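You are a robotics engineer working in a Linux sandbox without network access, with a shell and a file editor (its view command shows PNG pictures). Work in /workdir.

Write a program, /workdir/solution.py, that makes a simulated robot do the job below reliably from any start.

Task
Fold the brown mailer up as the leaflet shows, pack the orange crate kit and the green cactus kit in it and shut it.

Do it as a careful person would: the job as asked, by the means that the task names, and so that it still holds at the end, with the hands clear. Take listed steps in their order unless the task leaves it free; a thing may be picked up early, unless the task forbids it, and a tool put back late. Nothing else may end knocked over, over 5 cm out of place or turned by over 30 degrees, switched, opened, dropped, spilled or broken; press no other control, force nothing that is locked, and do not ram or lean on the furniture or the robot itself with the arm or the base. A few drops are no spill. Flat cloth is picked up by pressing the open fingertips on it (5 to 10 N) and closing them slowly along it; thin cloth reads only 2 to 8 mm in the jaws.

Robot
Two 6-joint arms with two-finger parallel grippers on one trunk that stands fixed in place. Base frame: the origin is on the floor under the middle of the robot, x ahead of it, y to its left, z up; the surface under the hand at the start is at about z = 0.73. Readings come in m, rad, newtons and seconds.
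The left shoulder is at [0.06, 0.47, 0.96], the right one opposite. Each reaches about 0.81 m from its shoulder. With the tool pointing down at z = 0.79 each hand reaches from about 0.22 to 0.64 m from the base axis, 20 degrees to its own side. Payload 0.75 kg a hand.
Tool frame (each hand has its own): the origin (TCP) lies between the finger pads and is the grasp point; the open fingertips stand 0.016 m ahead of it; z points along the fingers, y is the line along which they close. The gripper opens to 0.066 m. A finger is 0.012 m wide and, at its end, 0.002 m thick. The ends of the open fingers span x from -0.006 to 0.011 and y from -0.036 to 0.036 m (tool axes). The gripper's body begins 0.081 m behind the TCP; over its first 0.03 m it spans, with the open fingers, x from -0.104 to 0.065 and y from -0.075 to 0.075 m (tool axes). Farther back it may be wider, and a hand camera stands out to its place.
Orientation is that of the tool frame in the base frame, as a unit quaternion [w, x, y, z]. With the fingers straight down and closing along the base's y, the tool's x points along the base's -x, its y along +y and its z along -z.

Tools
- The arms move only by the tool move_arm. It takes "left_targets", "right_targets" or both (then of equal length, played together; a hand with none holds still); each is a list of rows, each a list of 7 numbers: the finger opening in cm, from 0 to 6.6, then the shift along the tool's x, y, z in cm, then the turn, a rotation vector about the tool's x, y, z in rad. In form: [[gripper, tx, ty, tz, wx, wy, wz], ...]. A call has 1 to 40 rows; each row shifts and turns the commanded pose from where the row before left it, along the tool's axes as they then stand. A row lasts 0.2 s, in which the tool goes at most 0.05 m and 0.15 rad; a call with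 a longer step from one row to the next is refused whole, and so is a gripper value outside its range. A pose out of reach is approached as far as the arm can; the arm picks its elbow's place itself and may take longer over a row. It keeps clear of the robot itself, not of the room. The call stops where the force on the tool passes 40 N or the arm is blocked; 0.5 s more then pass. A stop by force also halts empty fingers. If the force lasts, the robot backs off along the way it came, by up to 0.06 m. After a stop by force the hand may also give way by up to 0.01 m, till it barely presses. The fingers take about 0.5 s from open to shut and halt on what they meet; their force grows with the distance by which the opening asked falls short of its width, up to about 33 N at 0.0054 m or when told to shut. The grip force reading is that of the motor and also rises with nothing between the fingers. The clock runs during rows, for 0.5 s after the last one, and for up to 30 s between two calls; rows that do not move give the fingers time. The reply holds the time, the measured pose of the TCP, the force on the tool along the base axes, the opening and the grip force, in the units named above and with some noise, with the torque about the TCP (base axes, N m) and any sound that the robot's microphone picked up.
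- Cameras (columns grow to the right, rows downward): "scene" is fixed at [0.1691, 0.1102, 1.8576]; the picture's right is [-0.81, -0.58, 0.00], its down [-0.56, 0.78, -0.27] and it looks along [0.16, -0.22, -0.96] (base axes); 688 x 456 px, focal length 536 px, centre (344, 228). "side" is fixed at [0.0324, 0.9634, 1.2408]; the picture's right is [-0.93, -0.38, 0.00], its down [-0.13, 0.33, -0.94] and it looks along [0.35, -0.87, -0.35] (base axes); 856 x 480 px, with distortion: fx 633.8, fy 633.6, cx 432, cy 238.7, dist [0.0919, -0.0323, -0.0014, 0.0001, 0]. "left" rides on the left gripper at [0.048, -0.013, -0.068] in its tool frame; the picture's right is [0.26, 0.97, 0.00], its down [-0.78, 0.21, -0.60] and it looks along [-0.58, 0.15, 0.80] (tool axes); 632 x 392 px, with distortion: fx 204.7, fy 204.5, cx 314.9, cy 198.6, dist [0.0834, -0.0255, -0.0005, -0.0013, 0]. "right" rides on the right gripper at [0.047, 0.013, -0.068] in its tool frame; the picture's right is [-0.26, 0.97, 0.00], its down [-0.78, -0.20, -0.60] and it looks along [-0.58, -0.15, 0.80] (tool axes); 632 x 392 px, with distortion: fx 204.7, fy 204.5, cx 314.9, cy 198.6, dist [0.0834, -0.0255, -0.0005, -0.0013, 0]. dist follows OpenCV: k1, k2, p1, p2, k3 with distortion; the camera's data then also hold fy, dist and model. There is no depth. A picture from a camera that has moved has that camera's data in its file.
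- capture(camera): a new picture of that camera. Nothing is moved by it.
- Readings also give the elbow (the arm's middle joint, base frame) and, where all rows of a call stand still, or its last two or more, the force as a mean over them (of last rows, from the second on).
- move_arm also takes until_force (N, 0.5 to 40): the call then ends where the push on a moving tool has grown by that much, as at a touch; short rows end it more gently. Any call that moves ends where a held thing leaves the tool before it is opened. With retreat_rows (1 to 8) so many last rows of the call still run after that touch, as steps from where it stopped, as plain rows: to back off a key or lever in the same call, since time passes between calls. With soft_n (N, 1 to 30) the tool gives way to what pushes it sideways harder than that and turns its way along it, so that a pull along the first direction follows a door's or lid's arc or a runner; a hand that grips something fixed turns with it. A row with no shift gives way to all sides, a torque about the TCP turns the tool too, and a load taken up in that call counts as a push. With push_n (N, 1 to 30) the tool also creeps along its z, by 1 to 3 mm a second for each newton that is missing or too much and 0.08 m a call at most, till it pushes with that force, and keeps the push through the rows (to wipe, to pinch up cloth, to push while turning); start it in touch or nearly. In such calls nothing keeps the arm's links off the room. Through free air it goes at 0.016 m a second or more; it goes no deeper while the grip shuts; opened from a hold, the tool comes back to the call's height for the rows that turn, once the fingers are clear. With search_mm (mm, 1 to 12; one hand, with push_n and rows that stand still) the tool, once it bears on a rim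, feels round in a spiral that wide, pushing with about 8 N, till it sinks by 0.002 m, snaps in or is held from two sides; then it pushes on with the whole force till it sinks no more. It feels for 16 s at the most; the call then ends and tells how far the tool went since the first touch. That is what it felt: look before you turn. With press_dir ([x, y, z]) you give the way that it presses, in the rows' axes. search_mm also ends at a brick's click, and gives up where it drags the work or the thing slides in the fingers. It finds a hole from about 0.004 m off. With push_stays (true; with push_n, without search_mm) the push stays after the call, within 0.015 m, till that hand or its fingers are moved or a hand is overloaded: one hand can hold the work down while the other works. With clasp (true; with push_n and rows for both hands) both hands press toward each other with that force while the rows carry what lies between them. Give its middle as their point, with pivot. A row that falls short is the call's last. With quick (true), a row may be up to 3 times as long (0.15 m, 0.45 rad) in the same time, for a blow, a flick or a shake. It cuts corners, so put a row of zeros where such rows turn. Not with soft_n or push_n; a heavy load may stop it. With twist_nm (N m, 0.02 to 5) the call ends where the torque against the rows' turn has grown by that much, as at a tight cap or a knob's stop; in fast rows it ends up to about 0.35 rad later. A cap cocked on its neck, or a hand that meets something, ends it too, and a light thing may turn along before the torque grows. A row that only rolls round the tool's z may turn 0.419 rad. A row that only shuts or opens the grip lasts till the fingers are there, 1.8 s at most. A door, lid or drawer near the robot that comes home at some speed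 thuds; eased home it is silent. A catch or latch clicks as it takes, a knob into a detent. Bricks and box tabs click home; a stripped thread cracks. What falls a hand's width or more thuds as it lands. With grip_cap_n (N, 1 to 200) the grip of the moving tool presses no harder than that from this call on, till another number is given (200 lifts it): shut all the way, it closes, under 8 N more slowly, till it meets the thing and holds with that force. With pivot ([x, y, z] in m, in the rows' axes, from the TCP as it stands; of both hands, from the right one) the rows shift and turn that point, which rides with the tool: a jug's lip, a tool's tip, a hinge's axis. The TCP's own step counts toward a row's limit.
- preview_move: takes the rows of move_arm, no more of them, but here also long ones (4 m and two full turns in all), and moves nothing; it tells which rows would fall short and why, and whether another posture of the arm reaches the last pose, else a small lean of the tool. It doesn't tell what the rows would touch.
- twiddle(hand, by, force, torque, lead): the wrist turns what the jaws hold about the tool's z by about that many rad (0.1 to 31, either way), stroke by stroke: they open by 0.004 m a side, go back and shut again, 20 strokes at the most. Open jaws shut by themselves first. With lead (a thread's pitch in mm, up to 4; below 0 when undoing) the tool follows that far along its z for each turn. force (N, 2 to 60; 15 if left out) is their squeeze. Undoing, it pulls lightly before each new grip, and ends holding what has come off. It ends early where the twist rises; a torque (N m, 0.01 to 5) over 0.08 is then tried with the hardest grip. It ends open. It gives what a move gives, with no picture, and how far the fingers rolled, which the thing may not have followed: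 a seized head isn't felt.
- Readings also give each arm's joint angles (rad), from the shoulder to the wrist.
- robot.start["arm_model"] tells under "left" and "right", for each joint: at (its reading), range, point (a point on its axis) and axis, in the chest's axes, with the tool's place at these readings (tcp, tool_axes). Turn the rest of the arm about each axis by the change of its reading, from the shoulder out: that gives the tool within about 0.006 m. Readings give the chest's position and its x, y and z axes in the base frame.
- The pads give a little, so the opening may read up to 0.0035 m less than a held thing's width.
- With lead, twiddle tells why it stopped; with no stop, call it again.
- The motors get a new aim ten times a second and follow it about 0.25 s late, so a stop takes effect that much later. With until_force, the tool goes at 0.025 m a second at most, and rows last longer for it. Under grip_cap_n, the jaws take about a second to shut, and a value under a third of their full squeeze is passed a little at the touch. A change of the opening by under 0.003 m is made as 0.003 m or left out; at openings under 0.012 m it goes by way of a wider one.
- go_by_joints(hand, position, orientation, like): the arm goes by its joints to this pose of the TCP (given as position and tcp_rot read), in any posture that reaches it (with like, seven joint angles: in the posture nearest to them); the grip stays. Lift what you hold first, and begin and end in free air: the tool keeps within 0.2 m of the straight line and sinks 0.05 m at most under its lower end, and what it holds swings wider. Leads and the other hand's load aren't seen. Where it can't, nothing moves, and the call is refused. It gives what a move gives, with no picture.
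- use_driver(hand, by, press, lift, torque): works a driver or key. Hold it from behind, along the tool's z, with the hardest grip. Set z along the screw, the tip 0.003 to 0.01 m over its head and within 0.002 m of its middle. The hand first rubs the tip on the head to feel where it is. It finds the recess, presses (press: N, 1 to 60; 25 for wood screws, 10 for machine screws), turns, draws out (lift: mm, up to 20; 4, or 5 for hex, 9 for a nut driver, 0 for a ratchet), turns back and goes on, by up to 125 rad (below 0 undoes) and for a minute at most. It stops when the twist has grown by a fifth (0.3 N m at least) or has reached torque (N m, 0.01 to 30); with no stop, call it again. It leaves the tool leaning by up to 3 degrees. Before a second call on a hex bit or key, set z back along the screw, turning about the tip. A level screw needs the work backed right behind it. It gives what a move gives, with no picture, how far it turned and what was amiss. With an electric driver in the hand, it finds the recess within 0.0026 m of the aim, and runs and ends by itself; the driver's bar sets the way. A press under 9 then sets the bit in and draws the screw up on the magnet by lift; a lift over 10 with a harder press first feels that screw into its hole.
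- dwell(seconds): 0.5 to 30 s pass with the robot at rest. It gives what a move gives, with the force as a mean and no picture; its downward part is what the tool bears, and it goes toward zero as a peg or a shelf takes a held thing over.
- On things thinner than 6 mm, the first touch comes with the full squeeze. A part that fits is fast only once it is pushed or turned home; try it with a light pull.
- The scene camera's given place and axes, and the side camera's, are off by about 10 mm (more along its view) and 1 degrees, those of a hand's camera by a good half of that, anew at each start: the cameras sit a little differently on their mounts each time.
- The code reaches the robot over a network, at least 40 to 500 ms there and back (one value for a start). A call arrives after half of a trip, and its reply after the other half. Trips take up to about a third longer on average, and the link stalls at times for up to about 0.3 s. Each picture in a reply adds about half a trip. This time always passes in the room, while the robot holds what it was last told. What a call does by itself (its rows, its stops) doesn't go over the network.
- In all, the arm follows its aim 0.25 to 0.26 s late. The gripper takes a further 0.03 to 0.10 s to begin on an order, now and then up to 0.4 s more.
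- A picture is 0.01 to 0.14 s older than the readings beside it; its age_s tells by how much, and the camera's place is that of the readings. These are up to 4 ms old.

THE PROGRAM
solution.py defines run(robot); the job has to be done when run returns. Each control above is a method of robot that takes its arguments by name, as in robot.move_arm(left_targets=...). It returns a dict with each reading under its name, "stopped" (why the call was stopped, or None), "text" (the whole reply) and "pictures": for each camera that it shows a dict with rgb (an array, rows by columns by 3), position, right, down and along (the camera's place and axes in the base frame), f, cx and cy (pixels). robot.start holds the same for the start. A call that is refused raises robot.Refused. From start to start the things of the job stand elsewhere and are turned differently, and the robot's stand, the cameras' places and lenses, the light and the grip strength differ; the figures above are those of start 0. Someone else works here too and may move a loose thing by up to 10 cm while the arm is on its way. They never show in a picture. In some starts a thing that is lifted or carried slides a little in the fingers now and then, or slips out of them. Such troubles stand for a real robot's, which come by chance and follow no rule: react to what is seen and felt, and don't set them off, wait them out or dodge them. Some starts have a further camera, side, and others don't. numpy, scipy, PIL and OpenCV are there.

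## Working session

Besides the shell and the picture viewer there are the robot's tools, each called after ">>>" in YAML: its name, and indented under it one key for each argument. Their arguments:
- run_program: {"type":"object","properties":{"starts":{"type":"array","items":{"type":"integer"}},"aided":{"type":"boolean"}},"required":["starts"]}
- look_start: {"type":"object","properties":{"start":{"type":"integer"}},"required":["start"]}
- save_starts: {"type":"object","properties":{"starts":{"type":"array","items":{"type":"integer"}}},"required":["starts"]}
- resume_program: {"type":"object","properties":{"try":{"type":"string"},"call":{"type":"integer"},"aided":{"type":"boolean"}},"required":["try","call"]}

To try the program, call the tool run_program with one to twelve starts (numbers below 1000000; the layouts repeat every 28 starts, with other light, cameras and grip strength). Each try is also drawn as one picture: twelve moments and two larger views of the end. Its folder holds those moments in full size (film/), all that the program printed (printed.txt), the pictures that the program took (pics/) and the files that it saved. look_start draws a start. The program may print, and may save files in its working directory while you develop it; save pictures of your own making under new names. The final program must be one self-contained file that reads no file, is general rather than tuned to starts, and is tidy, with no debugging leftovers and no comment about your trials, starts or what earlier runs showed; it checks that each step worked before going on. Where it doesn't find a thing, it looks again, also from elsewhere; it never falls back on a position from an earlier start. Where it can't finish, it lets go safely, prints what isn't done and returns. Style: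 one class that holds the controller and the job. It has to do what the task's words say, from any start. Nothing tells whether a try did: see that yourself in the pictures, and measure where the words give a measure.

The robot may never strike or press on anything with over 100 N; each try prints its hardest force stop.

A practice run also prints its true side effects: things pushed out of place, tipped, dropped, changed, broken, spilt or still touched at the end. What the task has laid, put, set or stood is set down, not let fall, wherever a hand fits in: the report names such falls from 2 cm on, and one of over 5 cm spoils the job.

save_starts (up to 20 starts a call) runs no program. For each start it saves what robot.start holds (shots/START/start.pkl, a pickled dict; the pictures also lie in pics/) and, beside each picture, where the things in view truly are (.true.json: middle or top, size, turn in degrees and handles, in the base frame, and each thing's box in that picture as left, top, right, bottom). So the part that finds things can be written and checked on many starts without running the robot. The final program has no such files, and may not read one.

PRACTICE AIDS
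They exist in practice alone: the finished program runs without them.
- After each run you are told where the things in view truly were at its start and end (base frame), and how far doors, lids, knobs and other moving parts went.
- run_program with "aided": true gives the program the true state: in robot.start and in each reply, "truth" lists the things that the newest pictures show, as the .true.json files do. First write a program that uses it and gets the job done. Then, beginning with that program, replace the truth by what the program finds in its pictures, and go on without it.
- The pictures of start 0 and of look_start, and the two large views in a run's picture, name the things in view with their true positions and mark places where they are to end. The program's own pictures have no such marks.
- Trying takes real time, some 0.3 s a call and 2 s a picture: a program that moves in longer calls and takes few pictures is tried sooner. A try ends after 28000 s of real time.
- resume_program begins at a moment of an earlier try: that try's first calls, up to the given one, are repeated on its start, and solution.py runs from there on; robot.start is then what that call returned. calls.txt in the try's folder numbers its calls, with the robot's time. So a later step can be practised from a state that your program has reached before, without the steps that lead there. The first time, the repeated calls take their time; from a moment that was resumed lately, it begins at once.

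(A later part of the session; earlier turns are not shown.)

```bash
cd /workdir; cat src/a_base.py src/b_mailer.py src/l_init.py src/m_motion.py src/o_hands.py
```

```text
import cv2
import numpy as np
from scipy.spatial.transform import Rotation

inv = np.linalg.inv
norm = np.linalg.norm
rad = np.radians

HANDS = ("left", "right")
SIDE = {"left": -1, "right": 1}      # which end of the mailer a hand works at
TABLE = 0.73

# The arm: link lengths, and how its soft joints give and stick.
UPPER_ARM, FOREARM, HAND, UPPER_ARM_BEND = 0.3058, 0.3, 0.1998, 0.1974
FINGERTIP = np.array([0.003, 0.0, 0.0163])                      # from the TCP
GIVE = 1 / np.array([43.0, 265.0, 227.0, 78.0, 37.0, 10.4])     # rad per N m
STICK = np.array([5.5, 11.0, 9.0, 0.0, 4.0, 0.0]) / 1000        # rad
OPEN = 0.066


def rot(vector):
    return cv2.Rodrigues(np.array(vector, float))[0]


def rotvec(matrix):
    return Rotation.from_matrix(matrix).as_rotvec()


def turn(axis, degrees):
    """Rotation about x, y or z (axis 0, 1 or 2)."""
    return rot(np.eye(3)[axis] * rad(degrees))


def facing(azimuth, slope, roll):
    """A tool that points toward an azimuth and down by a slope. At roll 0 its camera is underneath."""
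    return turn(2, azimuth) @ turn(1, 90 + slope) @ turn(2, roll)


def pose(position=(0, 0, 0), rotation=np.eye(3)):
    result = np.eye(4)
    result[:3, :3], result[:3, 3] = rotation, position
    return result


def nudge(six):
    return pose(six[:3], rot(six[3:]))


def apply(frame, points):
    return np.asarray(points) @ frame[:3, :3].T + frame[:3, 3]


def shifted(frame, by):
    return pose(frame[:3, 3] + by, frame[:3, :3])


def between(a, b, share):
    swing = rotvec(a[:3, :3].T @ b[:3, :3])
    return pose(a[:3, 3] + share * (b - a)[:3, 3], a[:3, :3] @ rot(share * swing))


def apart(a, b):
    """Distance and angle between two poses."""
    return norm((b - a)[:3, 3]), norm(rotvec(a[:3, :3].T @ b[:3, :3]))


def unit(vector):
    return np.asarray(vector, float) / norm(vector)


def mm(*values):
    return np.array(values, float) / 1000


def wrap(angle):
    return (angle + np.pi) % (2 * np.pi) - np.pi


def forward(q):
    """Pose of the fingertips' middle, from the shoulder, and its position Jacobian."""
    waist = rot([0, 0, q[0]])
    elbow = waist @ rot([0, q[1] + UPPER_ARM_BEND, 0]) @ [0, 0, UPPER_ARM]
    fore = waist @ rot([0, q[1] + q[2], 0])
    wrist = elbow + fore[:, 2] * FOREARM
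    rolled = fore @ rot([0, 0, q[3]])
    tool = rolled @ rot([0, q[4], 0]) @ rot([0, 0, q[5]])
    tip = wrist + tool @ (FINGERTIP + [0, 0, HAND])
    axes = [waist[:, 2], waist[:, 1], waist[:, 1], fore[:, 2], rolled[:, 1], tool[:, 2]]
    levers = tip - np.array([np.zeros(3), np.zeros(3), elbow, wrist, wrist, wrist])
    return pose(tip, tool), np.cross(axes, levers).T


def inverse(tip, near=None):
    """Joint angles that give this fingertip pose: the wrist bent forward, or as near to `near` as can be."""
    tool = tip[:3, :3]
    wrist = tip[:3, 3] - tool @ (FINGERTIP + [0, 0, HAND])
    cosine = (wrist @ wrist - UPPER_ARM ** 2 - FOREARM ** 2) / (2 * UPPER_ARM * FOREARM)
    bend = np.arccos(np.clip(cosine, -1, 1))
    lean = np.arctan2(norm(wrist[:2]), wrist[2]) - np.arctan2(
        FOREARM * np.sin(bend), UPPER_ARM + FOREARM * np.cos(bend))
    waist = np.arctan2(wrist[1], wrist[0])
    m = (rot([0, 0, waist]) @ rot([0, lean + bend, 0])).T @ tool
    angles = np.array([np.arctan2(m[1, 2], m[0, 2]), np.arccos(np.clip(m[2, 2], -1, 1)),
                       np.arctan2(m[2, 1], -m[2, 0])])
    flipped = wrap(angles * [1, -1, 1] + [np.pi, 0, np.pi])
    best = angles if near is None else min(angles, flipped, key=lambda a: np.abs(a - near[3:]).sum())
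    return np.r_[waist, lean - UPPER_ARM_BEND, bend + UPPER_ARM_BEND, best]
# The mailer's own frame lies under the middle of its floor: x to the right, y to the lid.
# A panel: the panel it hangs on, a point and the axis of its crease, its outline in the flat blank (mm).
def mirrored(half):
    return half + [(-x, y) for x, y in half[::-1]]


def make_panels():
    panels = {
        "floor": (None, (0, 0), (0, 0), mirrored([(88, -56.5), (88, 56.5)])),
        "front": ("floor", (0, -56.5), (-1, 0),
                  mirrored([(3, -109.5), (8, -112), (11, -120), (85, -120), (85, -56.5)])),
        "back": ("floor", (0, 56.5), (1, 0), mirrored([(85, 56.5), (85, 119.5)])),
        "lid": ("back", (0, 119.5), (1, 0), mirrored([(76.5, 119.5), (76.5, 229.5)])),
        "tuck": ("lid", (0, 229.5), (1, 0),
                 mirrored([(73, 229.5), (73, 264), (71, 274), (66, 280), (60, 284), (51, 286)])),
    }
    ear = [(85, 59.5), (134, 59.5), (138, 64), (138, 101), (113, 115), (85, 117)]
    wing = [(76.5, 122), (90, 124), (100, 130), (112, 142), (122, 154), (132, 169), (132, 203), (76.5, 222)]
    for hand, side in SIDE.items():
        for name, parent, outline in (
                ("outer", "floor", [(88, -57), (151, -57), (151, 57), (88, 57)]),
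                ("top", hand + " outer", [(151, -53.5), (158, -53.5), (158, 53.5), (151, 53.5)]),
                ("inner", hand + " top", [(158, -53.5), (220, -50.5), (220, 50.5), (158, 53.5)]),
                ("front ear", "front", [(x, -y) for x, y in ear]),
                ("back ear", "back", ear),
                ("wing", "lid", wing)):
            panels[f"{hand} {name}"] = (parent, (side * outline[0][0], 0), (0, -side),
                                        [(side * x, y) for x, y in outline])
    return panels


PANELS = make_panels()
CARD = 0.003


def own(hand, name):
    """A panel's full name: of a pair, the one on this hand's side."""
    return name if name in PANELS else f"{hand} {name}"


def panel_frames(fold):
    """For each panel, the map from the flat blank to where the crease angles (degrees) put it."""
    frames = {}
    for name, (parent, point, axis, _) in PANELS.items():
        crease = mm(*point, 1.5)
        swing = pose(crease, rot(np.r_[axis, 0] * rad(fold.get(name, 0)))) @ pose(-crease)
        frames[name] = frames[parent] @ swing if parent else np.eye(4)
    return frames


def folded(name, point, fold):
    """Where a point of a panel (mm, in the flat blank) goes with these crease angles."""
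    return apply(panel_frames(fold)[name], np.divide(point, 1000)) * 1000


def corners(name, height=CARD):
    outline = np.array(PANELS[name][3]) / 1000
    return np.c_[outline, np.full(len(outline), height)]


# The flat blank as it looks from above, on a grid.
CELL = 0.0015
GRID = np.dstack(np.meshgrid(np.arange(-170, 171) * CELL, np.arange(-100, 214) * CELL, CARD))


def painted(outlines):
    """Share of each grid cell that these outlines (mm) cover."""
    fine = 4
    image = np.zeros((GRID.shape[0] * fine, GRID.shape[1] * fine), np.uint8)
    for outline in outlines:
        cells = (np.array(outline) / 1000 - GRID[0, 0, :2]) / CELL
        cv2.fillPoly(image, [np.round((cells * fine + (fine - 1) / 2) * 16).astype(np.int32)], 255, shift=4)
    return cv2.resize(image, GRID.shape[1::-1], interpolation=cv2.INTER_AREA).astype(np.float32) / 255


def blur(image, sigma):
    return cv2.GaussianBlur(image, (0, 0), sigma)


def make_template():
    """Pinkness and brightness of the blank: card is pinker than wood, creases and slots are dark."""
    def bar(x0, x1, y0, y1):
        return [(x0, y0), (x1, y0), (x1, y1), (x0, y1)]

    creases = [bar(-half, half, y - 2, y + 2) for half, y in ((88, -56.5), (88, 56.5), (77, 119.5), (73, 229.5))]
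    slots, slits = [], []
    for s in (-1, 1):
        creases += [bar(s * x - 2, s * x + 2, y0, y1) for x, y0, y1 in (
            (88, -57, 57), (151, -55, 55), (158, -54, 54), (85, 59, 118), (85, -118, -59), (76.5, 122, 222))]
        for t in (-1, 1):
            slots.append(bar(s * 78.7, s * 83.3, t * 18, t * 42))
            slits.append(bar(s * 86, s * 135, t * 57.3, t * 59.2))
    card = painted([panel[3] for panel in PANELS.values()] + slits)
    crease = blur(painted(creases), 1)
    return card + 0.5 * crease, -0.12 * crease - 0.5 * painted(slots + slits)


TEMPLATE = make_template()
class Init:
    def __init__(self, robot):
        self.robot = robot
        self.heard = ""
        self.state = np.zeros(len(SPREAD))
        self.spread = np.diag(SPREAD ** 2)
        self.fold = {}
        self.setup_arms()
class Motion:
    def setup_arms(self):
        self.readings = self.robot.start
        model = self.readings["arm_model"]
        self.shoulder = {h: pose(np.add(self.readings["chest position"], model[h]["point"][1])) for h in HANDS}
        self.joints = {}
        self.trail = {h: np.array([STICK, -STICK]) for h in HANDS}    # behind the aim, either way
        self.way = {h: np.zeros(6) for h in HANDS}
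        self.note(self.readings)
        self.aim = {h: self.read_tcp(h) for h in HANDS}
        self.goal = {h: (self.tip(h), OPEN, np.zeros(3)) for h in HANDS}
        self.planned = dict(self.joints)

    def note(self, reply):
        self.readings = reply
        for h in HANDS:
            self.joints[h] = inverse(inv(self.shoulder[h]) @ self.read_tcp(h) @ pose(FINGERTIP),
                                     np.delete(reply[h + "_joint angles"], 2))

    def read_tcp(self, hand):
        w, x, y, z = self.readings[hand + "_tcp_rot"]
        return pose(self.readings[hand + "_position"], Rotation.from_quat([x, y, z, w]).as_matrix())

    def tip(self, hand, joints=None, state=None):
        """Where the fingertips' middle truly is."""
        offset, stand, _ = (self.state if state is None else state)[PART[hand]].reshape(3, 6)
        return self.shoulder[hand] @ nudge(stand) @ forward((self.joints[hand] if joints is None else joints) + offset)[0]

    def sampled(self, hand, keys, speed, spin):
        """The way through the key frames (pose, opening, force), cut into rows."""
        rows, last = [], self.goal[hand]
        for key in keys:
            key = key if isinstance(key, tuple) else (key,)
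            frame = key[0]
            gap = key[1] if len(key) > 1 and key[1] is not None else last[1]
            force = np.array(key[2], float) if len(key) > 2 else np.zeros(3)
            distance, angle = apart(last[0], frame)
            count = int(np.ceil(max(distance / speed / 0.2, angle / spin / 0.2, norm(force - last[2]) / 8, 0.5)))
            for share in np.arange(1, count + 1) / count:
                rows.append((between(last[0], frame, share), last[1] + share * (gap - last[1]),
                             last[2] + share * (force - last[2])))
            last = (frame, gap, force)
        return rows

    def aims(self, hand, rows):
        """What to command so that the soft, sticking joints follow these rows."""
        shoulder, q, way = self.shoulder[hand], self.planned[hand], self.way[hand]
        offset, stand, _ = self.state[PART[hand]].reshape(3, 6)
        for frame, gap, force in rows:
            wanted = inverse(inv(shoulder @ nudge(stand)) @ frame, q + offset) - offset
            load = GIVE * (forward(wanted)[1].T @ force)
            way = np.clip(way + wrap(wanted - q) / 0.002, -1, 1)
            q = wanted
            up, down = self.trail[hand]
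            trail = (up + down) / 2 + way * (up - down) / 2
            yield shoulder @ forward(q + load + trail)[0] @ pose(-FINGERTIP), gap, q, way

    def move(self, speed=0.2, spin=0.65, rest=0, free=False, grip=None, **paths):
        """Plays the hands' paths together. Returns whether they were played in full."""
        rows = {h: self.sampled(h, p if isinstance(p, list) else [p], speed, spin) for h, p in paths.items()}
        count = max(map(len, rows.values())) + rest
        plans = {h: list(self.aims(h, r + r[-1:] * (count - len(r)))) for h, r in rows.items()}
        table = {h: [] for h in plans}
        for i in range(count):
            sizes = [apart(self.aim[h], plans[h][i][0]) for h in plans]
            parts = int(np.ceil(max(max(d / 0.049, a / 0.148, 0.5) for d, a in sizes)))
            for h in plans:
                start, (end, gap, self.planned[h], self.way[h]) = self.aim[h], plans[h][i]
                for share in np.arange(1, parts + 1) / parts:
                    here = between(start, end, share)
                    step = inv(self.aim[h]) @ here
                    table[h].append(np.r_[np.clip(gap * 100, 0, 6.6), step[:3, 3] * 100, rotvec(step[:3, :3])].tolist())
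                    self.aim[h] = here
        for h in plans:
            self.goal[h] = rows[h][-1]
        whole, options = True, {} if grip is None else {"grip_cap_n": grip}
        for i in range(0, len(next(iter(table.values()))), 40):
            reply = self.robot.move_arm(**{h + "_targets": t[i:i + 40] for h, t in table.items()}, **options)
            self.note(reply)
            self.heard += reply["text"]
            if reply["stopped"] or "short" in reply["text"] or "out of reach" in reply["text"]:
                whole = False
                break
        if not whole:
            for h in HANDS if reply["stopped"] else plans:
                self.aim[h], self.planned[h] = self.read_tcp(h), self.joints[h]
                self.goal[h] = (self.tip(h), self.goal[h][1], np.zeros(3))
        elif free:
            for h in plans:
                _, _, q, way = plans[h][-1]
                error = np.clip(wrap(q - self.joints[h]), -0.01, 0.01) * (STICK > 0)
                self.trail[h] += 0.35 * error * np.array([way > 0.9, way < -0.9])
        return whole

    def grip(self, hand, gap, cap=200):
        """Works the jaws alone and waits for them. Returns their opening."""
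        self.goal[hand] = (self.goal[hand][0], gap, self.goal[hand][2])
        still = [[gap * 100, 0, 0, 0, 0, 0, 0]]
        self.note(self.robot.move_arm(**{hand + "_targets": still * 2}, grip_cap_n=cap))
        self.heard += self.readings["text"]
        return self.readings[hand + "_finger_gap"]
class Hands:
    def spot(self, hand, point, azimuth=180, slope=90, roll=90):
        """A fingertip pose in the mailer's frame (mm, degrees), given for the right hand, mirrored for the left."""
        mirror = np.diag([SIDE[hand], 1, 1])
        return self.mailer() @ pose(mirror @ mm(*point), mirror @ facing(azimuth, slope, roll) @ np.diag([1, SIDE[hand], 1]))

    def toward(self, hand, vector):
        """A direction in the mailer's frame, given for the right hand, in base axes."""
        return self.mailer()[:3, :3] @ np.multiply(vector, [SIDE[hand], 1, 1])

    def route(self, hand, frames):
        """These poses, with more between them so that the wrist's joints turn evenly and it never passes straight."""
        back = inv(self.shoulder[hand])
        last = self.goal[hand][0]
        q = inverse(back @ last, self.planned[hand])
        for frame in frames:
            end = inverse(back @ frame)
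            count = int(np.abs(end - q)[3:].max() / 0.4) + 1
            for share in np.arange(1, count) / count:
                here, joints = back @ between(last, frame, share), q + share * (end - q)
                for _ in range(6):
                    here[:3, :3] = between(here, forward(joints)[0], 0.6)[:3, :3]
                    joints[:3] = inverse(here)[:3]
                yield self.shoulder[hand] @ pose(here[:3, 3], forward(joints)[0][:3, :3])
            yield frame
            last, q = frame, end

    def fly(self, gap=None, **goals):
        """A move through free air."""
        paths = {h: [(frame, gap) for frame in self.route(h, g if isinstance(g, list) else [g])]
                 for h, g in goals.items()}
        return self.move(speed=0.24, spin=0.72, free=True, **paths)

    def hold(self, hand, frame, force=16):
        """Presses the shut fingers on the card."""
        self.fly(gap=0, **{hand: shifted(frame, mm(0, 0, 25))})
        return self.move(speed=0.06, **{hand: [frame, (frame, 0, [0, 0, -force])]})

    def lift(self, *hands, by=60):
        """Takes the force off, then rises."""
        return self.move(speed=0.15, **{h: [self.goal[h][0], shifted(self.goal[h][0], mm(0, 0, by))] for h in hands})

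    def drag(self, hand, by):
        """Slides the mailer under the hand that holds it."""
        frame, gap, force = self.goal[hand]
        start, end = self.tip(hand), shifted(frame, by)
        pull = force - 0.4 * force[2] * unit(by)
        self.move(speed=0.1, **{hand: [(frame, gap, pull), (end, gap, pull), (end, gap, force)]})
        self.state[PART["mailer"]][:2] += (self.tip(hand) - start)[:2, 3]
        self.doubt(0.004, 2)

    def on(self, hand, name, point, change):
        """Where a point of a panel (mm, in the flat blank) goes if some creases change; all as for the right hand."""
        mirror = np.array([SIDE[hand], 1, 1])
        fold = self.fold | {own(hand, key): angle for key, angle in change.items()}
        return folded(own(hand, name), point * mirror, fold) * mirror

    def swinger(self, hand, name, place, roll, slope=79, pitch=0):
        """Makes key frames that put the outer pad's tip under a panel, at a radius and angle about its crease."""
        _, point, axis, _ = PANELS[own("right", name)]
        out = np.array([-axis[1], axis[0], 0])
        crease = np.r_[point + place * np.abs(axis), 0]
        azimuth = np.degrees(np.arctan2(-out[1], -out[0]))

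        def key(radius, angle, height=0.0, push=0.0, gap=OPEN):
            root, tip = self.on(hand, name, crease + np.outer([0, radius], out), {name: angle})
            frame = self.spot(hand, tip + [0, 0, height], azimuth, slope, roll) @ pose(rotation=turn(1, pitch))
            across = frame[:3, 1] * np.sign(frame[2, 1])
            return shifted(frame, across * gap / 2), gap, self.toward(hand, push * unit(root - tip))
        return key

    def pry(self, hand, holder, key, reach, degrees, squeeze=9):
        """Lifts a flat panel by its edge: the pad stands on the table, presses on the edge and swings up with it."""
        self.fly(gap=OPEN, **{hand: key(reach + 6, 0, 25)[0]})
        self.move(speed=0.04, **{hand: [key(reach + 6, 0, -2.5), key(reach + 1, 0, -2.5)]})
        frame, gap, force = self.goal[holder]

        def braced(*keys):
            return {hand: list(keys), holder: [(frame, gap, force - 0.8 * k[2] * [1, 1, 0]) for k in keys]}

        self.move(**braced(*[key(reach, 0, -2, push) for push in np.linspace(0, squeeze, 4)[1:]]))
        self.probe("pressed")
        self.move(**braced(*[key(reach, angle, 0, squeeze) for angle in np.linspace(5, degrees, int(degrees / 6))]))
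        self.probe("pried")
        self.move(**braced(key(reach, degrees), key(reach + 10, degrees, 4), key(reach + 20, degrees, 8)))

    def probe(self, tag):
        pass
```

```bash
cd /workdir/dev; cat dbg.py exp15.py exp16.py exp17.py; cat D L
```

```text
import pickle,os,glob,time
from core import *
import core
np.set_printoptions(precision=1,suppress=True,linewidth=170)
class Spy:
    def __init__(s,robot,dev): s._r=robot; s._d=dev; s.start=robot.start; s.Refused=robot.Refused
    def __getattr__(s,n):
        f=getattr(s._r,n)
        def g(**k):
            r=f(**k); s._d.spy(n,k,r); return r
        return g
def start_no(): return int(os.getcwd().split('start')[-1].split('_')[0])
class Dev(Packer):
    def __init__(s,robot):
        s.out=open('log.txt','w'); s.truth={}; s.seen={}; s.log=[]; s.pics={}; s.ncall=0; s.tagname=''
        s.spy('start',{},robot.start); Packer.__init__(s,Spy(robot,s))
    def p(s,*a): print(*a,file=s.out,flush=True)
    def spy(s,n,k,r):
        if n!='start': s.ncall+=1
        if 'truth' in r:
            s.seen={t['name'].replace('brown mailer ',''):t for t in r['truth']}; s.truth.update(s.seen)
        if r.get('stopped'): s.p('   STOPPED',r['stopped'][:110])
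        for l in r.get('text','').split('\n'):
            if any(w in l for w in('sound','heard','short','click','reach')): s.p('   TEXT',l[:200])
        if n=='capture':
            c=k['camera']; p=r['pictures'][c]; name=f'{len(s.pics):02d}{s.tagname}_{c}'
            s.pics[name]=dict(p,truth=r.get('truth'),alltruth=dict(s.truth),joints={h:s.joints[h].copy() for h in HANDS},state=s.state.copy(),spread=s.spread.copy(),fold=dict(s.fold),tcp={h:s.read_tcp(h) for h in HANDS},gaps={h:s.readings[h+'_finger_gap'] for h in HANDS},shoulder=s.shoulder)
            cv2.imwrite(f'p_{name}.png',p['rgb'][:,:,::-1])
        else: s.log.append({a:b for a,b in r.items() if a not in('pictures','text','arm_model')})
    def pic(s,c,tag=''):
        s.tagname=tag; p=s.robot.capture(camera=c)['pictures'][c]; s.tagname=''; return p
    def save(s): pickle.dump((s.log,s.pics),open('log.pkl','wb'))
    def angles(s):
        return ' '.join(f"{''.join(w[0] for w in n.split()) if ' ' in n else n}={t['now']:.0f}" for n,t in sorted(s.seen.items()) if 'now' in t and abs(t['now'])>.5)
    def true_box(s):
        t=s.truth['brown mailer']; return pose([*t['centre'][:2],.73],turn(2,t['yaw']))
    def q(s,tag=''):
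        m=s.truth.get('brown mailer',{}); s.p(f"{s.ncall} {s.readings['clock']:.0f}s",tag,'|',*m.get('centre',[]),m.get('yaw'),m.get('tilt'),s.angles())
    def err(s,h):
        T=s.tip(h);G=s.goal[h][0]; return f"{h[0]} e{(T-G)[:3,3]*1000} r{np.degrees(rotvec(T[:3,:3]@G[:3,:3].T))} F{np.array(s.readings[h+'_ft_force'])}"
    SKIP=('robot','out','log','pics','readings','truth','seen')
    def mark(s,name):
        pickle.dump({k:v for k,v in s.__dict__.items() if k not in s.SKIP}|{'truth':s.truth},open(f'ck_{name}.pkl','wb')); s.p(f'CHECKPOINT {name} call {s.ncall} clock {s.readings["clock"]}')
    def load(s,run,name):
        f=glob.glob(f'/workdir/runs/{run}*/ck_{name}.pkl'); assert len(f)==1,f
        t=s.truth; s.__dict__.update(pickle.load(open(f[0],'rb'))); s.truth.update(t); s.note(s.readings)
def lean(az,el,roll=0):
    """tool pointing toward azimuth az, el below level; roll 0: hand camera underneath/behind, rail level"""
    return turn(2,az)@turn(1,90+el)@turn(2,roll)
def _probe(s,tag): s.q(tag); s.p('     ',s.err('left'),'|',s.err('right'))
Dev.probe=_probe
def _dwell(s,t): s.note(s.robot.dwell(seconds=t))
Dev.dwell=_dwell
def _sync(s,reset=False):
    """stand-in for a look: moves the estimate by what the box has truly moved"""
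    m=s.truth['brown mailer']; t=np.array([*m['centre'][:2],rad(m['yaw'])])
    if reset: s.gauge=s.state[-3:]-t; s.gauge[2]=0
    else: s.state[-3:]=t+s.gauge
Dev.sync=_sync
LONG={'front':'front wall','back':'back wall','lid':'lid','tuck':'tuck flap'}
for h in HANDS: LONG.update({f'{h} outer':f'{h} outer wall',f'{h} top':f'{h} wall top',f'{h} inner':f'{h} inner wall',f'{h} wing':f'{h} lid wing',f'{h} front ear':f'{h} front ear',f'{h} back ear':f'{h} back ear'})
def _readfold(s,*names):
    for n in names or LONG:
        if LONG[n] in s.truth: s.fold[n]=s.truth[LONG[n]]['now']
Dev.readfold=_readfold
from exp14 import *
import exp9
def crack(d,h,holder=(10,-8,180,70,180),H=5.2):
    o=HANDS[h=='left']; d.sync(); off=np.zeros(3)
    def k(phi,t,i,H=0,dz=0,out=0,al=0):
        T,g,F=edgekey(d,h,phi,t,i,0,dz,out); return shifted(T,off),g,d.toward(h,-H*turn(1,-al)[:,0])
    for n in('top','inner','outer'): d.fold[own(h,n)]=0
    d.fly(gap=OPEN,**{h:d.spot(h,(190,0,120),180,80,90),o:[d.spot(o,(120,0,130),180,60,90),d.spot(o,(holder[0]+5,holder[1],110),*holder[2:])]})
    hold2(d,o,d.spot(o,(*holder[:2],3),*holder[2:]))
    d.fly(**{h:k(0,0,0,dz=20,out=10)[0]}); d.move(speed=.04,**{h:[k(0,0,0,dz=-3,out=10)]}); d.q('table '+d.err(h))
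    off[2]=(d.tip(h)-d.goal[h][0])[2,3]-.0015
    braced(d,h,[k(0,0,0,0,-2,out=4),k(0,0,0,4,-2),k(0,0,0,8,-2)],3,'pressed')
    O=d.toward(h,[1,0,0]); off+=O*((d.tip(h)-d.goal[h][0])[:3,3]@O); d.p('off',off*1000)
    braced(d,h,[k(0,2,2,8),k(1,4,4,7),k(3,7,7,H,al=5),k(6,10,10,H,al=8),k(7,14,13,H,al=12),k(4,24,13,H,al=18)],2,'lift')
    braced(d,h,[k(0,36,11,6,al=30),k(0,50,11,6,al=45),k(0,62,11,6,al=58)],1,'push')
    d.move(speed=.1,**{h:[k(0,62,11),k(0,55,5,out=12,dz=5),k(0,40,0,out=25,dz=10)],o:(*d.goal[o][:2],[0,0,-18])}); d.q('released'); d.mark(h+'cracked')
def first(d,h):
    o=HANDS[h=='left']; d.sync(); d.readfold(own(h,'top')); t0=d.fold[own(h,'top')]; k=lambda *a,**kw:N(d,h,*a,**kw)
    T=k(0,t0,0,48,45,0)[0]
    d.fly(gap=0,**{h:[d.spot(h,(245,-20,70),180,55,90),shifted(T,d.toward(h,mm(22,0,10))),shifted(T,d.toward(h,mm(12,0,0)))]}); d.fold[own(h,'top')]=0
    t=max(t0+14,35)
    steps(d,[k(0,t0,0,48,45,0),k(10,t-3,5,42,45,0),k(25,t,7,35,45,0,1),k(45,t,7,30,45,0,1),k(65,t,7,30,45,0,1),k(80,t,7,30,45,0,1),k(92,t,7,30,45,0,1)],4,hand=h,tag='up')
    d.move(speed=.1,**{h:[k(70,t-5,4,30,45,0),k(50,t0,0,30,45,0),k(35,t0,0,30,45,0)]}); d.q('raised'); d.lift(o,by=100); d.mark(h+'raised')
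def pinchpose(d,h,p,pitch=10): return d.spot(h,p,180,90,-90)@pose(rotation=turn(1,pitch))
def rise(d,h,wall,leave):
    d.sync(); ear=wall+' ear'; d.readfold(wall,own(h,ear)); b=d.fold[wall]; S=1 if wall=='back' else -1
    at=lambda b,z=0,x=0:pinchpose(d,h,d.on(h,ear,(85+41,S*(56.5+32),1.5),{wall:b,ear:90})+[x,0,z]+[0,-.18*z,0])
    d.fly(gap=.04,**{h:[at(b,45,3),at(b,0,3)]}); d.move(rest=3,grip=12,**{h:(at(b),0)}); d.q('pinched '+G(d,h)+d.err(h))
    d.move(speed=.05,rest=1,**{h:[at(a) for a in np.linspace(b,95,4)[1:]]}); d.q('pulled '+d.err(h))
    d.move(speed=.02,**{h:at(leave)}); d.move(rest=2,grip=200,**{h:[(at(leave),.01),(at(leave),.035)]}); d.q('left '+d.err(h))
    d.move(speed=.1,**{h:at(leave,30)})
def clamp(d,h,z=16):
    d.sync(); d.readfold('back','front',own(h,'back ear'),own(h,'front ear'))
    a,b=[d.on(h,w+' ear',(138,S*(56.5+28),1.5),{w+' ear':90}) for w,S in(('back',1),('front',-1))]; m=(a+b)/2; d.p('tips',a,b)
    at=lambda z,y:pinchpose(d,h,(85,y+22*.18,z))
    d.fly(gap=.036,**{h:[at(z+45,m[1]-8),at(z,m[1])]}); d.pic(h); d.q('there '+d.err(h))
    d.move(rest=3,grip=7,**{h:(at(z,m[1]),0)}); d.q('pinched '+G(d,h)+d.err(h)); d.pic(h)
    steps(d,[(at(9,0),0,[0,0,-6]),(at(3,0),0,[0,0,-12]),(at(3,0),0,[0,0,-20])],1,hand=h,tag='slide',speed=.03)
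    d.move(rest=2,grip=200,**{h:(at(3,0),0,[0,0,-14])}); d.q('clamped '+G(d,h)+d.err(h)); d.pic(h); d.mark(h+'clamped')
def second(d,h):
    d.sync(); d.readfold(own(h,'top'),own(h,'outer')); t0=d.fold[own(h,'top')]; p0=d.fold[own(h,'outer')]; k=lambda *a,**kw:N(d,h,*a,**kw)
    d.fold[own(h,'top')]=0; t=t0+12
    steps(d,[k(p0,t0,0,42,45,10),k(65,t,4,42,50,30,.5),k(80,t+3,5,42,55,45,1),k(90,t+10,7,42,55,55,1.5,0)],2,hand=h,tag='up'); d.mark(h+'up')
    steps(d,[k(90,60,11,42,55,58,2,1),k(90,78,11,42,60,58,2,1.5),k(90,92,11,43,68,None,2,1.5),k(90,100,20,44,72,None,2,1)],1,hand=h,tag='top',rest=1); d.pic(h); d.mark(h+'top')
    steps(d,[k(90,98,45,46,78,None,2,1),k(90,95,65,47,82,None,2,1),k(90,92,80,48,86,None,2,1),k(90,90,90,48,90,None,0,2)],1,hand=h,tag='in',rest=1); d.mark(h+'in')
    T,g,F=d.goal[h]; d.move(rest=3,grip=10,**{h:(T,0,F)}); d.q('shut '+G(d,h))
    d.move(rest=2,**{h:(T,0,[0,0,-12])}); d.q('down '+G(d,h)); d.mark(h+'shut'); d.pic(h)
    if 'click' in d.heard: d.move(speed=.05,rest=3,grip=200,**{h:[(T,g) for g in (.016,.022,.03)]}); d.q('opened '+G(d,h)); d.pic(h); d.mark(h+'opened')
def ears2(d,h,holder=(5,-10,180,72,180),top=158):
    o=HANDS[h=='left']; d.sync(); d.readfold('back','lid','front')
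    d.fly(**{h:[d.spot(h,(160,0,110),180,60,60),d.spot(h,(190,30,85),180,31,25)],o:[d.spot(o,(150,0,120),180,60,90),d.spot(o,(holder[0]+20,holder[1],120),*holder[2:])]})
    hold2(d,o,d.spot(o,(*holder[:2],3),*holder[2:]))
    exp9.ear2(d,h,'back ear',top); exp9.ear2(d,h,'front ear',top); d.lift(o,by=95); d.pic(h); d.pic(o); d.mark(h+'ears')
def hold_walls(d,o):
    d.fly(gap=.04,**{o:[d.spot(o,(70,-40,140),180,85,150),d.spot(o,(90,-40,140),180,90,0),pinchpose(d,o,(85,-20,115))]})
    rise(d,o,'front',86); rise(d,o,'back',80); clamp(d,o)
from exp15 import *
def rise(d,h,wall,leave,top=96,F=0):
    d.sync(); ear=wall+' ear'; d.readfold(wall,own(h,ear)); b=d.fold[wall]; S=1 if wall=='back' else -1
    at=lambda b,z=0,x=0:pinchpose(d,h,d.on(h,ear,(85+38,S*(56.5+32),1.5),{wall:b,ear:90})+[x,0,z]+[0,-.18*z,0])
    d.fly(gap=.056,**{h:[at(b,45,3),at(b,0,3)]}); d.move(**{h:(at(b),.012)}); d.grip(h,0); d.q('pinched '+G(d,h)+d.err(h))
    d.move(speed=.05,rest=1,**{h:[(at(a),0,[0,0,-F*j/3]) for j,a in enumerate(np.linspace(b,top,4))]}); d.q('pulled '+d.err(h))
    d.move(speed=.02,**{h:at(leave)}); d.grip(h,.04); d.q('left '+d.err(h))
    d.move(speed=.1,**{h:at(leave,40)})
def ratchet(d,h):
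    o=HANDS[h=='left']; T,g,F=d.goal[h]
    d.move(**{h:(T,0,[0,0,-3])}); d.grip(h,0,5); d.q('light '+G(d,h))
    d.move(**{o:d.goal[o][0]}); d.grip(o,.03); d.lift(o,by=60); d.q('free')
    rise(d,o,'back',92,F=5); rise(d,o,'front',92,F=5); d.mark('ratchet')
    for f in (8,15): d.move(rest=2,**{h:(T,0,[0,0,-f])}); d.q(f'down {f} '+G(d,h))
    if 'click' not in d.heard:
        d.grip(h,0,12); d.move(rest=2,**{h:(T,0,[0,0,-20])}); d.q(f'down '+G(d,h))
    if 'click' in d.heard: d.move(**{h:T}); d.grip(h,.03); d.q('opened'); d.pic(h); d.mark('latched')
def ratchet(d,h):
    o=HANDS[h=='left']; T,g,F=d.goal[h]
    d.move(**{h:T}); d.grip(h,.017); d.q('eased '+G(d,h))
    P=lambda x,y,z,p:d.spot(h,(x,y,z),180,90,90)@pose(rotation=turn(1,-p))
    d.move(speed=.05,**{h:P(82,10,18,32)}); d.q('moved '+G(d,h)+d.err(h)); T=P(85,10,18,32)
    d.move(grip=6,rest=7,**{h:(T,0)}); d.q('light '+G(d,h)+d.err(h))
    d.move(grip=200,**{o:d.goal[o][0]}); d.grip(o,.03); d.lift(o,by=60); d.q('free '+G(d,h))
    rise(d,o,'back',92,F=10); d.q(G(d,h)); rise(d,o,'front',92,F=6); d.mark('ratchet')
    for f in (8,15): d.move(rest=2,**{h:(T,0,[0,0,-f])}); d.q(f'down {f} '+G(d,h))
    if 'click' not in d.heard:
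        d.grip(h,0,12); d.move(rest=2,**{h:(T,0,[0,0,-20])}); d.q(f'down '+G(d,h))
    if 'click' in d.heard: d.move(**{h:T}); d.grip(h,.03); d.q('opened'); d.pic(h); d.mark('latched')
from exp16 import *
def curl(d,h):
    o=HANDS[h=='left']; d.sync(); d.readfold(own(h,'top')); t0=d.fold[own(h,'top')]; k=lambda phi,t,i,s,Fn=0,Ft=0:N(d,h,phi,t,i,s,45,0,Fn,Ft,0)
    T=k(0,t0,0,48)[0]
    d.fly(gap=0,**{h:[d.spot(h,(245,0,70),180,55,90),shifted(T,d.toward(h,mm(22,0,10))),shifted(T,d.toward(h,mm(12,0,0)))]}); d.fold[own(h,'top')]=0
    steps(d,[k(0,t0,0,48),k(10,t0+10,5,42),k(25,45,8,32,1.5),k(42,48,8,28,1.5),k(32,70,10,30,2),k(20,100,11,32,2.5,-.5),k(10,125,11,32,2.5,-1),k(8,140,11,32,2.5,-1)],2,hand=h,tag='curl')
    d.move(speed=.08,**{h:[k(10,100,5,32),k(12,70,0,32),k(12,45,0,32)]}); d.fly(**{h:d.spot(h,(215,0,70),180,48,90)}); d.q('curled'); d.mark(h+'curled')
def jaw(d,h,B,sl,g,F=(0,0),y=0):
    m=np.add(B,g/2*e2(sl+90))
    return d.spot(h,(m[0],y,m[1]),180,sl,90)@pose(rotation=turn(1,np.interp(sl,[58,80],[0,-20]))),g/1000,d.toward(h,[F[0],0,F[1]])
def roll(d,h):
    d.sync(); d.readfold(own(h,'top'),own(h,'outer')); p0=d.fold[own(h,'outer')]; d.fold[own(h,'top')]=0
    def k(phi,sl,over,push=0):
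        R=np.array([88,1.5])+63*e2(phi)+1.5*e2(phi-90); B=R-over*e2(max(sl,phi)); B[1]=max(B[1],1.5)
        return jaw(d,h,B,sl,57,push*e2(phi+90))
    T=k(p0,44,6)[0]
    d.fly(gap=.057,**{h:[shifted(T,d.toward(h,mm(70,0,40))),shifted(T,d.toward(h,mm(45,0,12)))]}); d.move(speed=.06,**{h:shifted(T,d.toward(h,mm(12,0,-3)))})
    steps(d,[k(p0,44,6),k(p0+10,44,8,1),k(40,44,10,1.5),k(55,46,12,1.5),k(70,50,13,1.5),k(82,54,14,2),k(91,57,16,2.5)],2,hand=h,tag='up'); d.mark(h+'up')
    J=lambda z,sl,g,Fz=0,Fx=-1:jaw(d,h,(89.5,z),sl,g,(Fx,Fz))
    steps(d,[J(42,64,55,-1.5),J(36,70,52,-2),J(28,76,44,-2),J(22,82,33,-2),J(18,87,23,-2,0),J(16,90,16,-2,0)],1,hand=h,tag='in',rest=1,speed=.04); d.mark(h+'in')
    T=J(16,90,10)[0]; d.move(rest=8,grip=6,**{h:(T,0,[0,0,-3])}); d.q('shut '+G(d,h))
    d.move(rest=2,**{h:(T,0,[0,0,-12])}); d.q('down '+G(d,h)); d.mark(h+'shut'); d.pic(h)
    if 'click' in d.heard: d.move(**{h:T}); d.grip(h,.03); d.q('opened '+G(d,h)); d.pic(h); d.mark(h+'opened')
def walls(d,o,holder=(-5,-8,180,68,180)):
    d.lift(o,by=100)
    d.fly(gap=.04,**{o:[d.spot(o,(70,-40,140),180,85,150),d.spot(o,(90,-40,140),180,90,0),pinchpose(d,o,(85,-20,115))]})
    rise(d,o,'back',82,F=4); rise(d,o,'front',87,F=3)
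    d.fly(gap=.04,**{o:[d.spot(o,(90,-40,140),180,90,0),d.spot(o,(70,-40,140),180,85,150),d.spot(o,(holder[0]+5,holder[1],110),*holder[2:])]}); d.sync()
    hold2(d,o,d.spot(o,(*holder[:2],3),*holder[2:])); d.q('held'); d.mark('walls')
def rise(d,h,wall,leave,top=95,F=3):
    d.sync(); ear=wall+' ear'; d.readfold(wall,own(h,ear)); b0=d.fold[wall]; S=1 if wall=='back' else -1
    def at(b,z=0,x=0):
        pitch=b-68 if S>0 else 98-b
        return pinchpose(d,h,d.on(h,ear,(85+38,S*(56.5+35),1.5),{wall:b,ear:90})+[x,0,z]+[0,-.18*z,0],pitch)
    d.fly(gap=.056,**{h:[at(b0,40,3),at(b0,0,3)]}); d.move(**{h:(at(b0),.012)}); d.grip(h,0); d.q('pinched '+G(d,h)+d.err(h))
    d.move(speed=.05,spin=.4,rest=1,**{h:[(at(a),0,[0,0,-F*j/3]) for j,a in enumerate(np.linspace(b0,top,4))]}); d.q('pulled '+d.err(h))
    d.move(speed=.02,spin=.2,**{h:at(leave)}); d.grip(h,.04); d.q('left '+d.err(h))
    d.move(speed=.1,**{h:at(leave,40)})
#!/bin/bash
# dev/D module 'setup' 'code'...   dry run without finger-contact noise
m=$1; shift
X=$m python3 /workdir/tmp/d2.py "d.readings['right_grasp_force']=0;d.readings['left_grasp_force']=0" "$@" 2>&1 | sed -E 's/ [lr].f[+-]\/[a-z]+=[-0-9]+//g' | awk '(NF>4 && !/^==/) || /Error/' | cut -c1-170
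#!/bin/bash
# L run [from] [to]: compact log
f=$(ls -d /workdir/runs/$(printf %03d ${1%%_*})_*${2:-}* | head -1)/log.txt
sed -E 's/ r\[[^]]*\]//g; s/\[ +/[/g; s/ +/ /g; s/ \]/]/g; s/ 0\.73[12] / /' $f | cut -c1-230 | sed -n "${3:-1},${4:-400}p"
```

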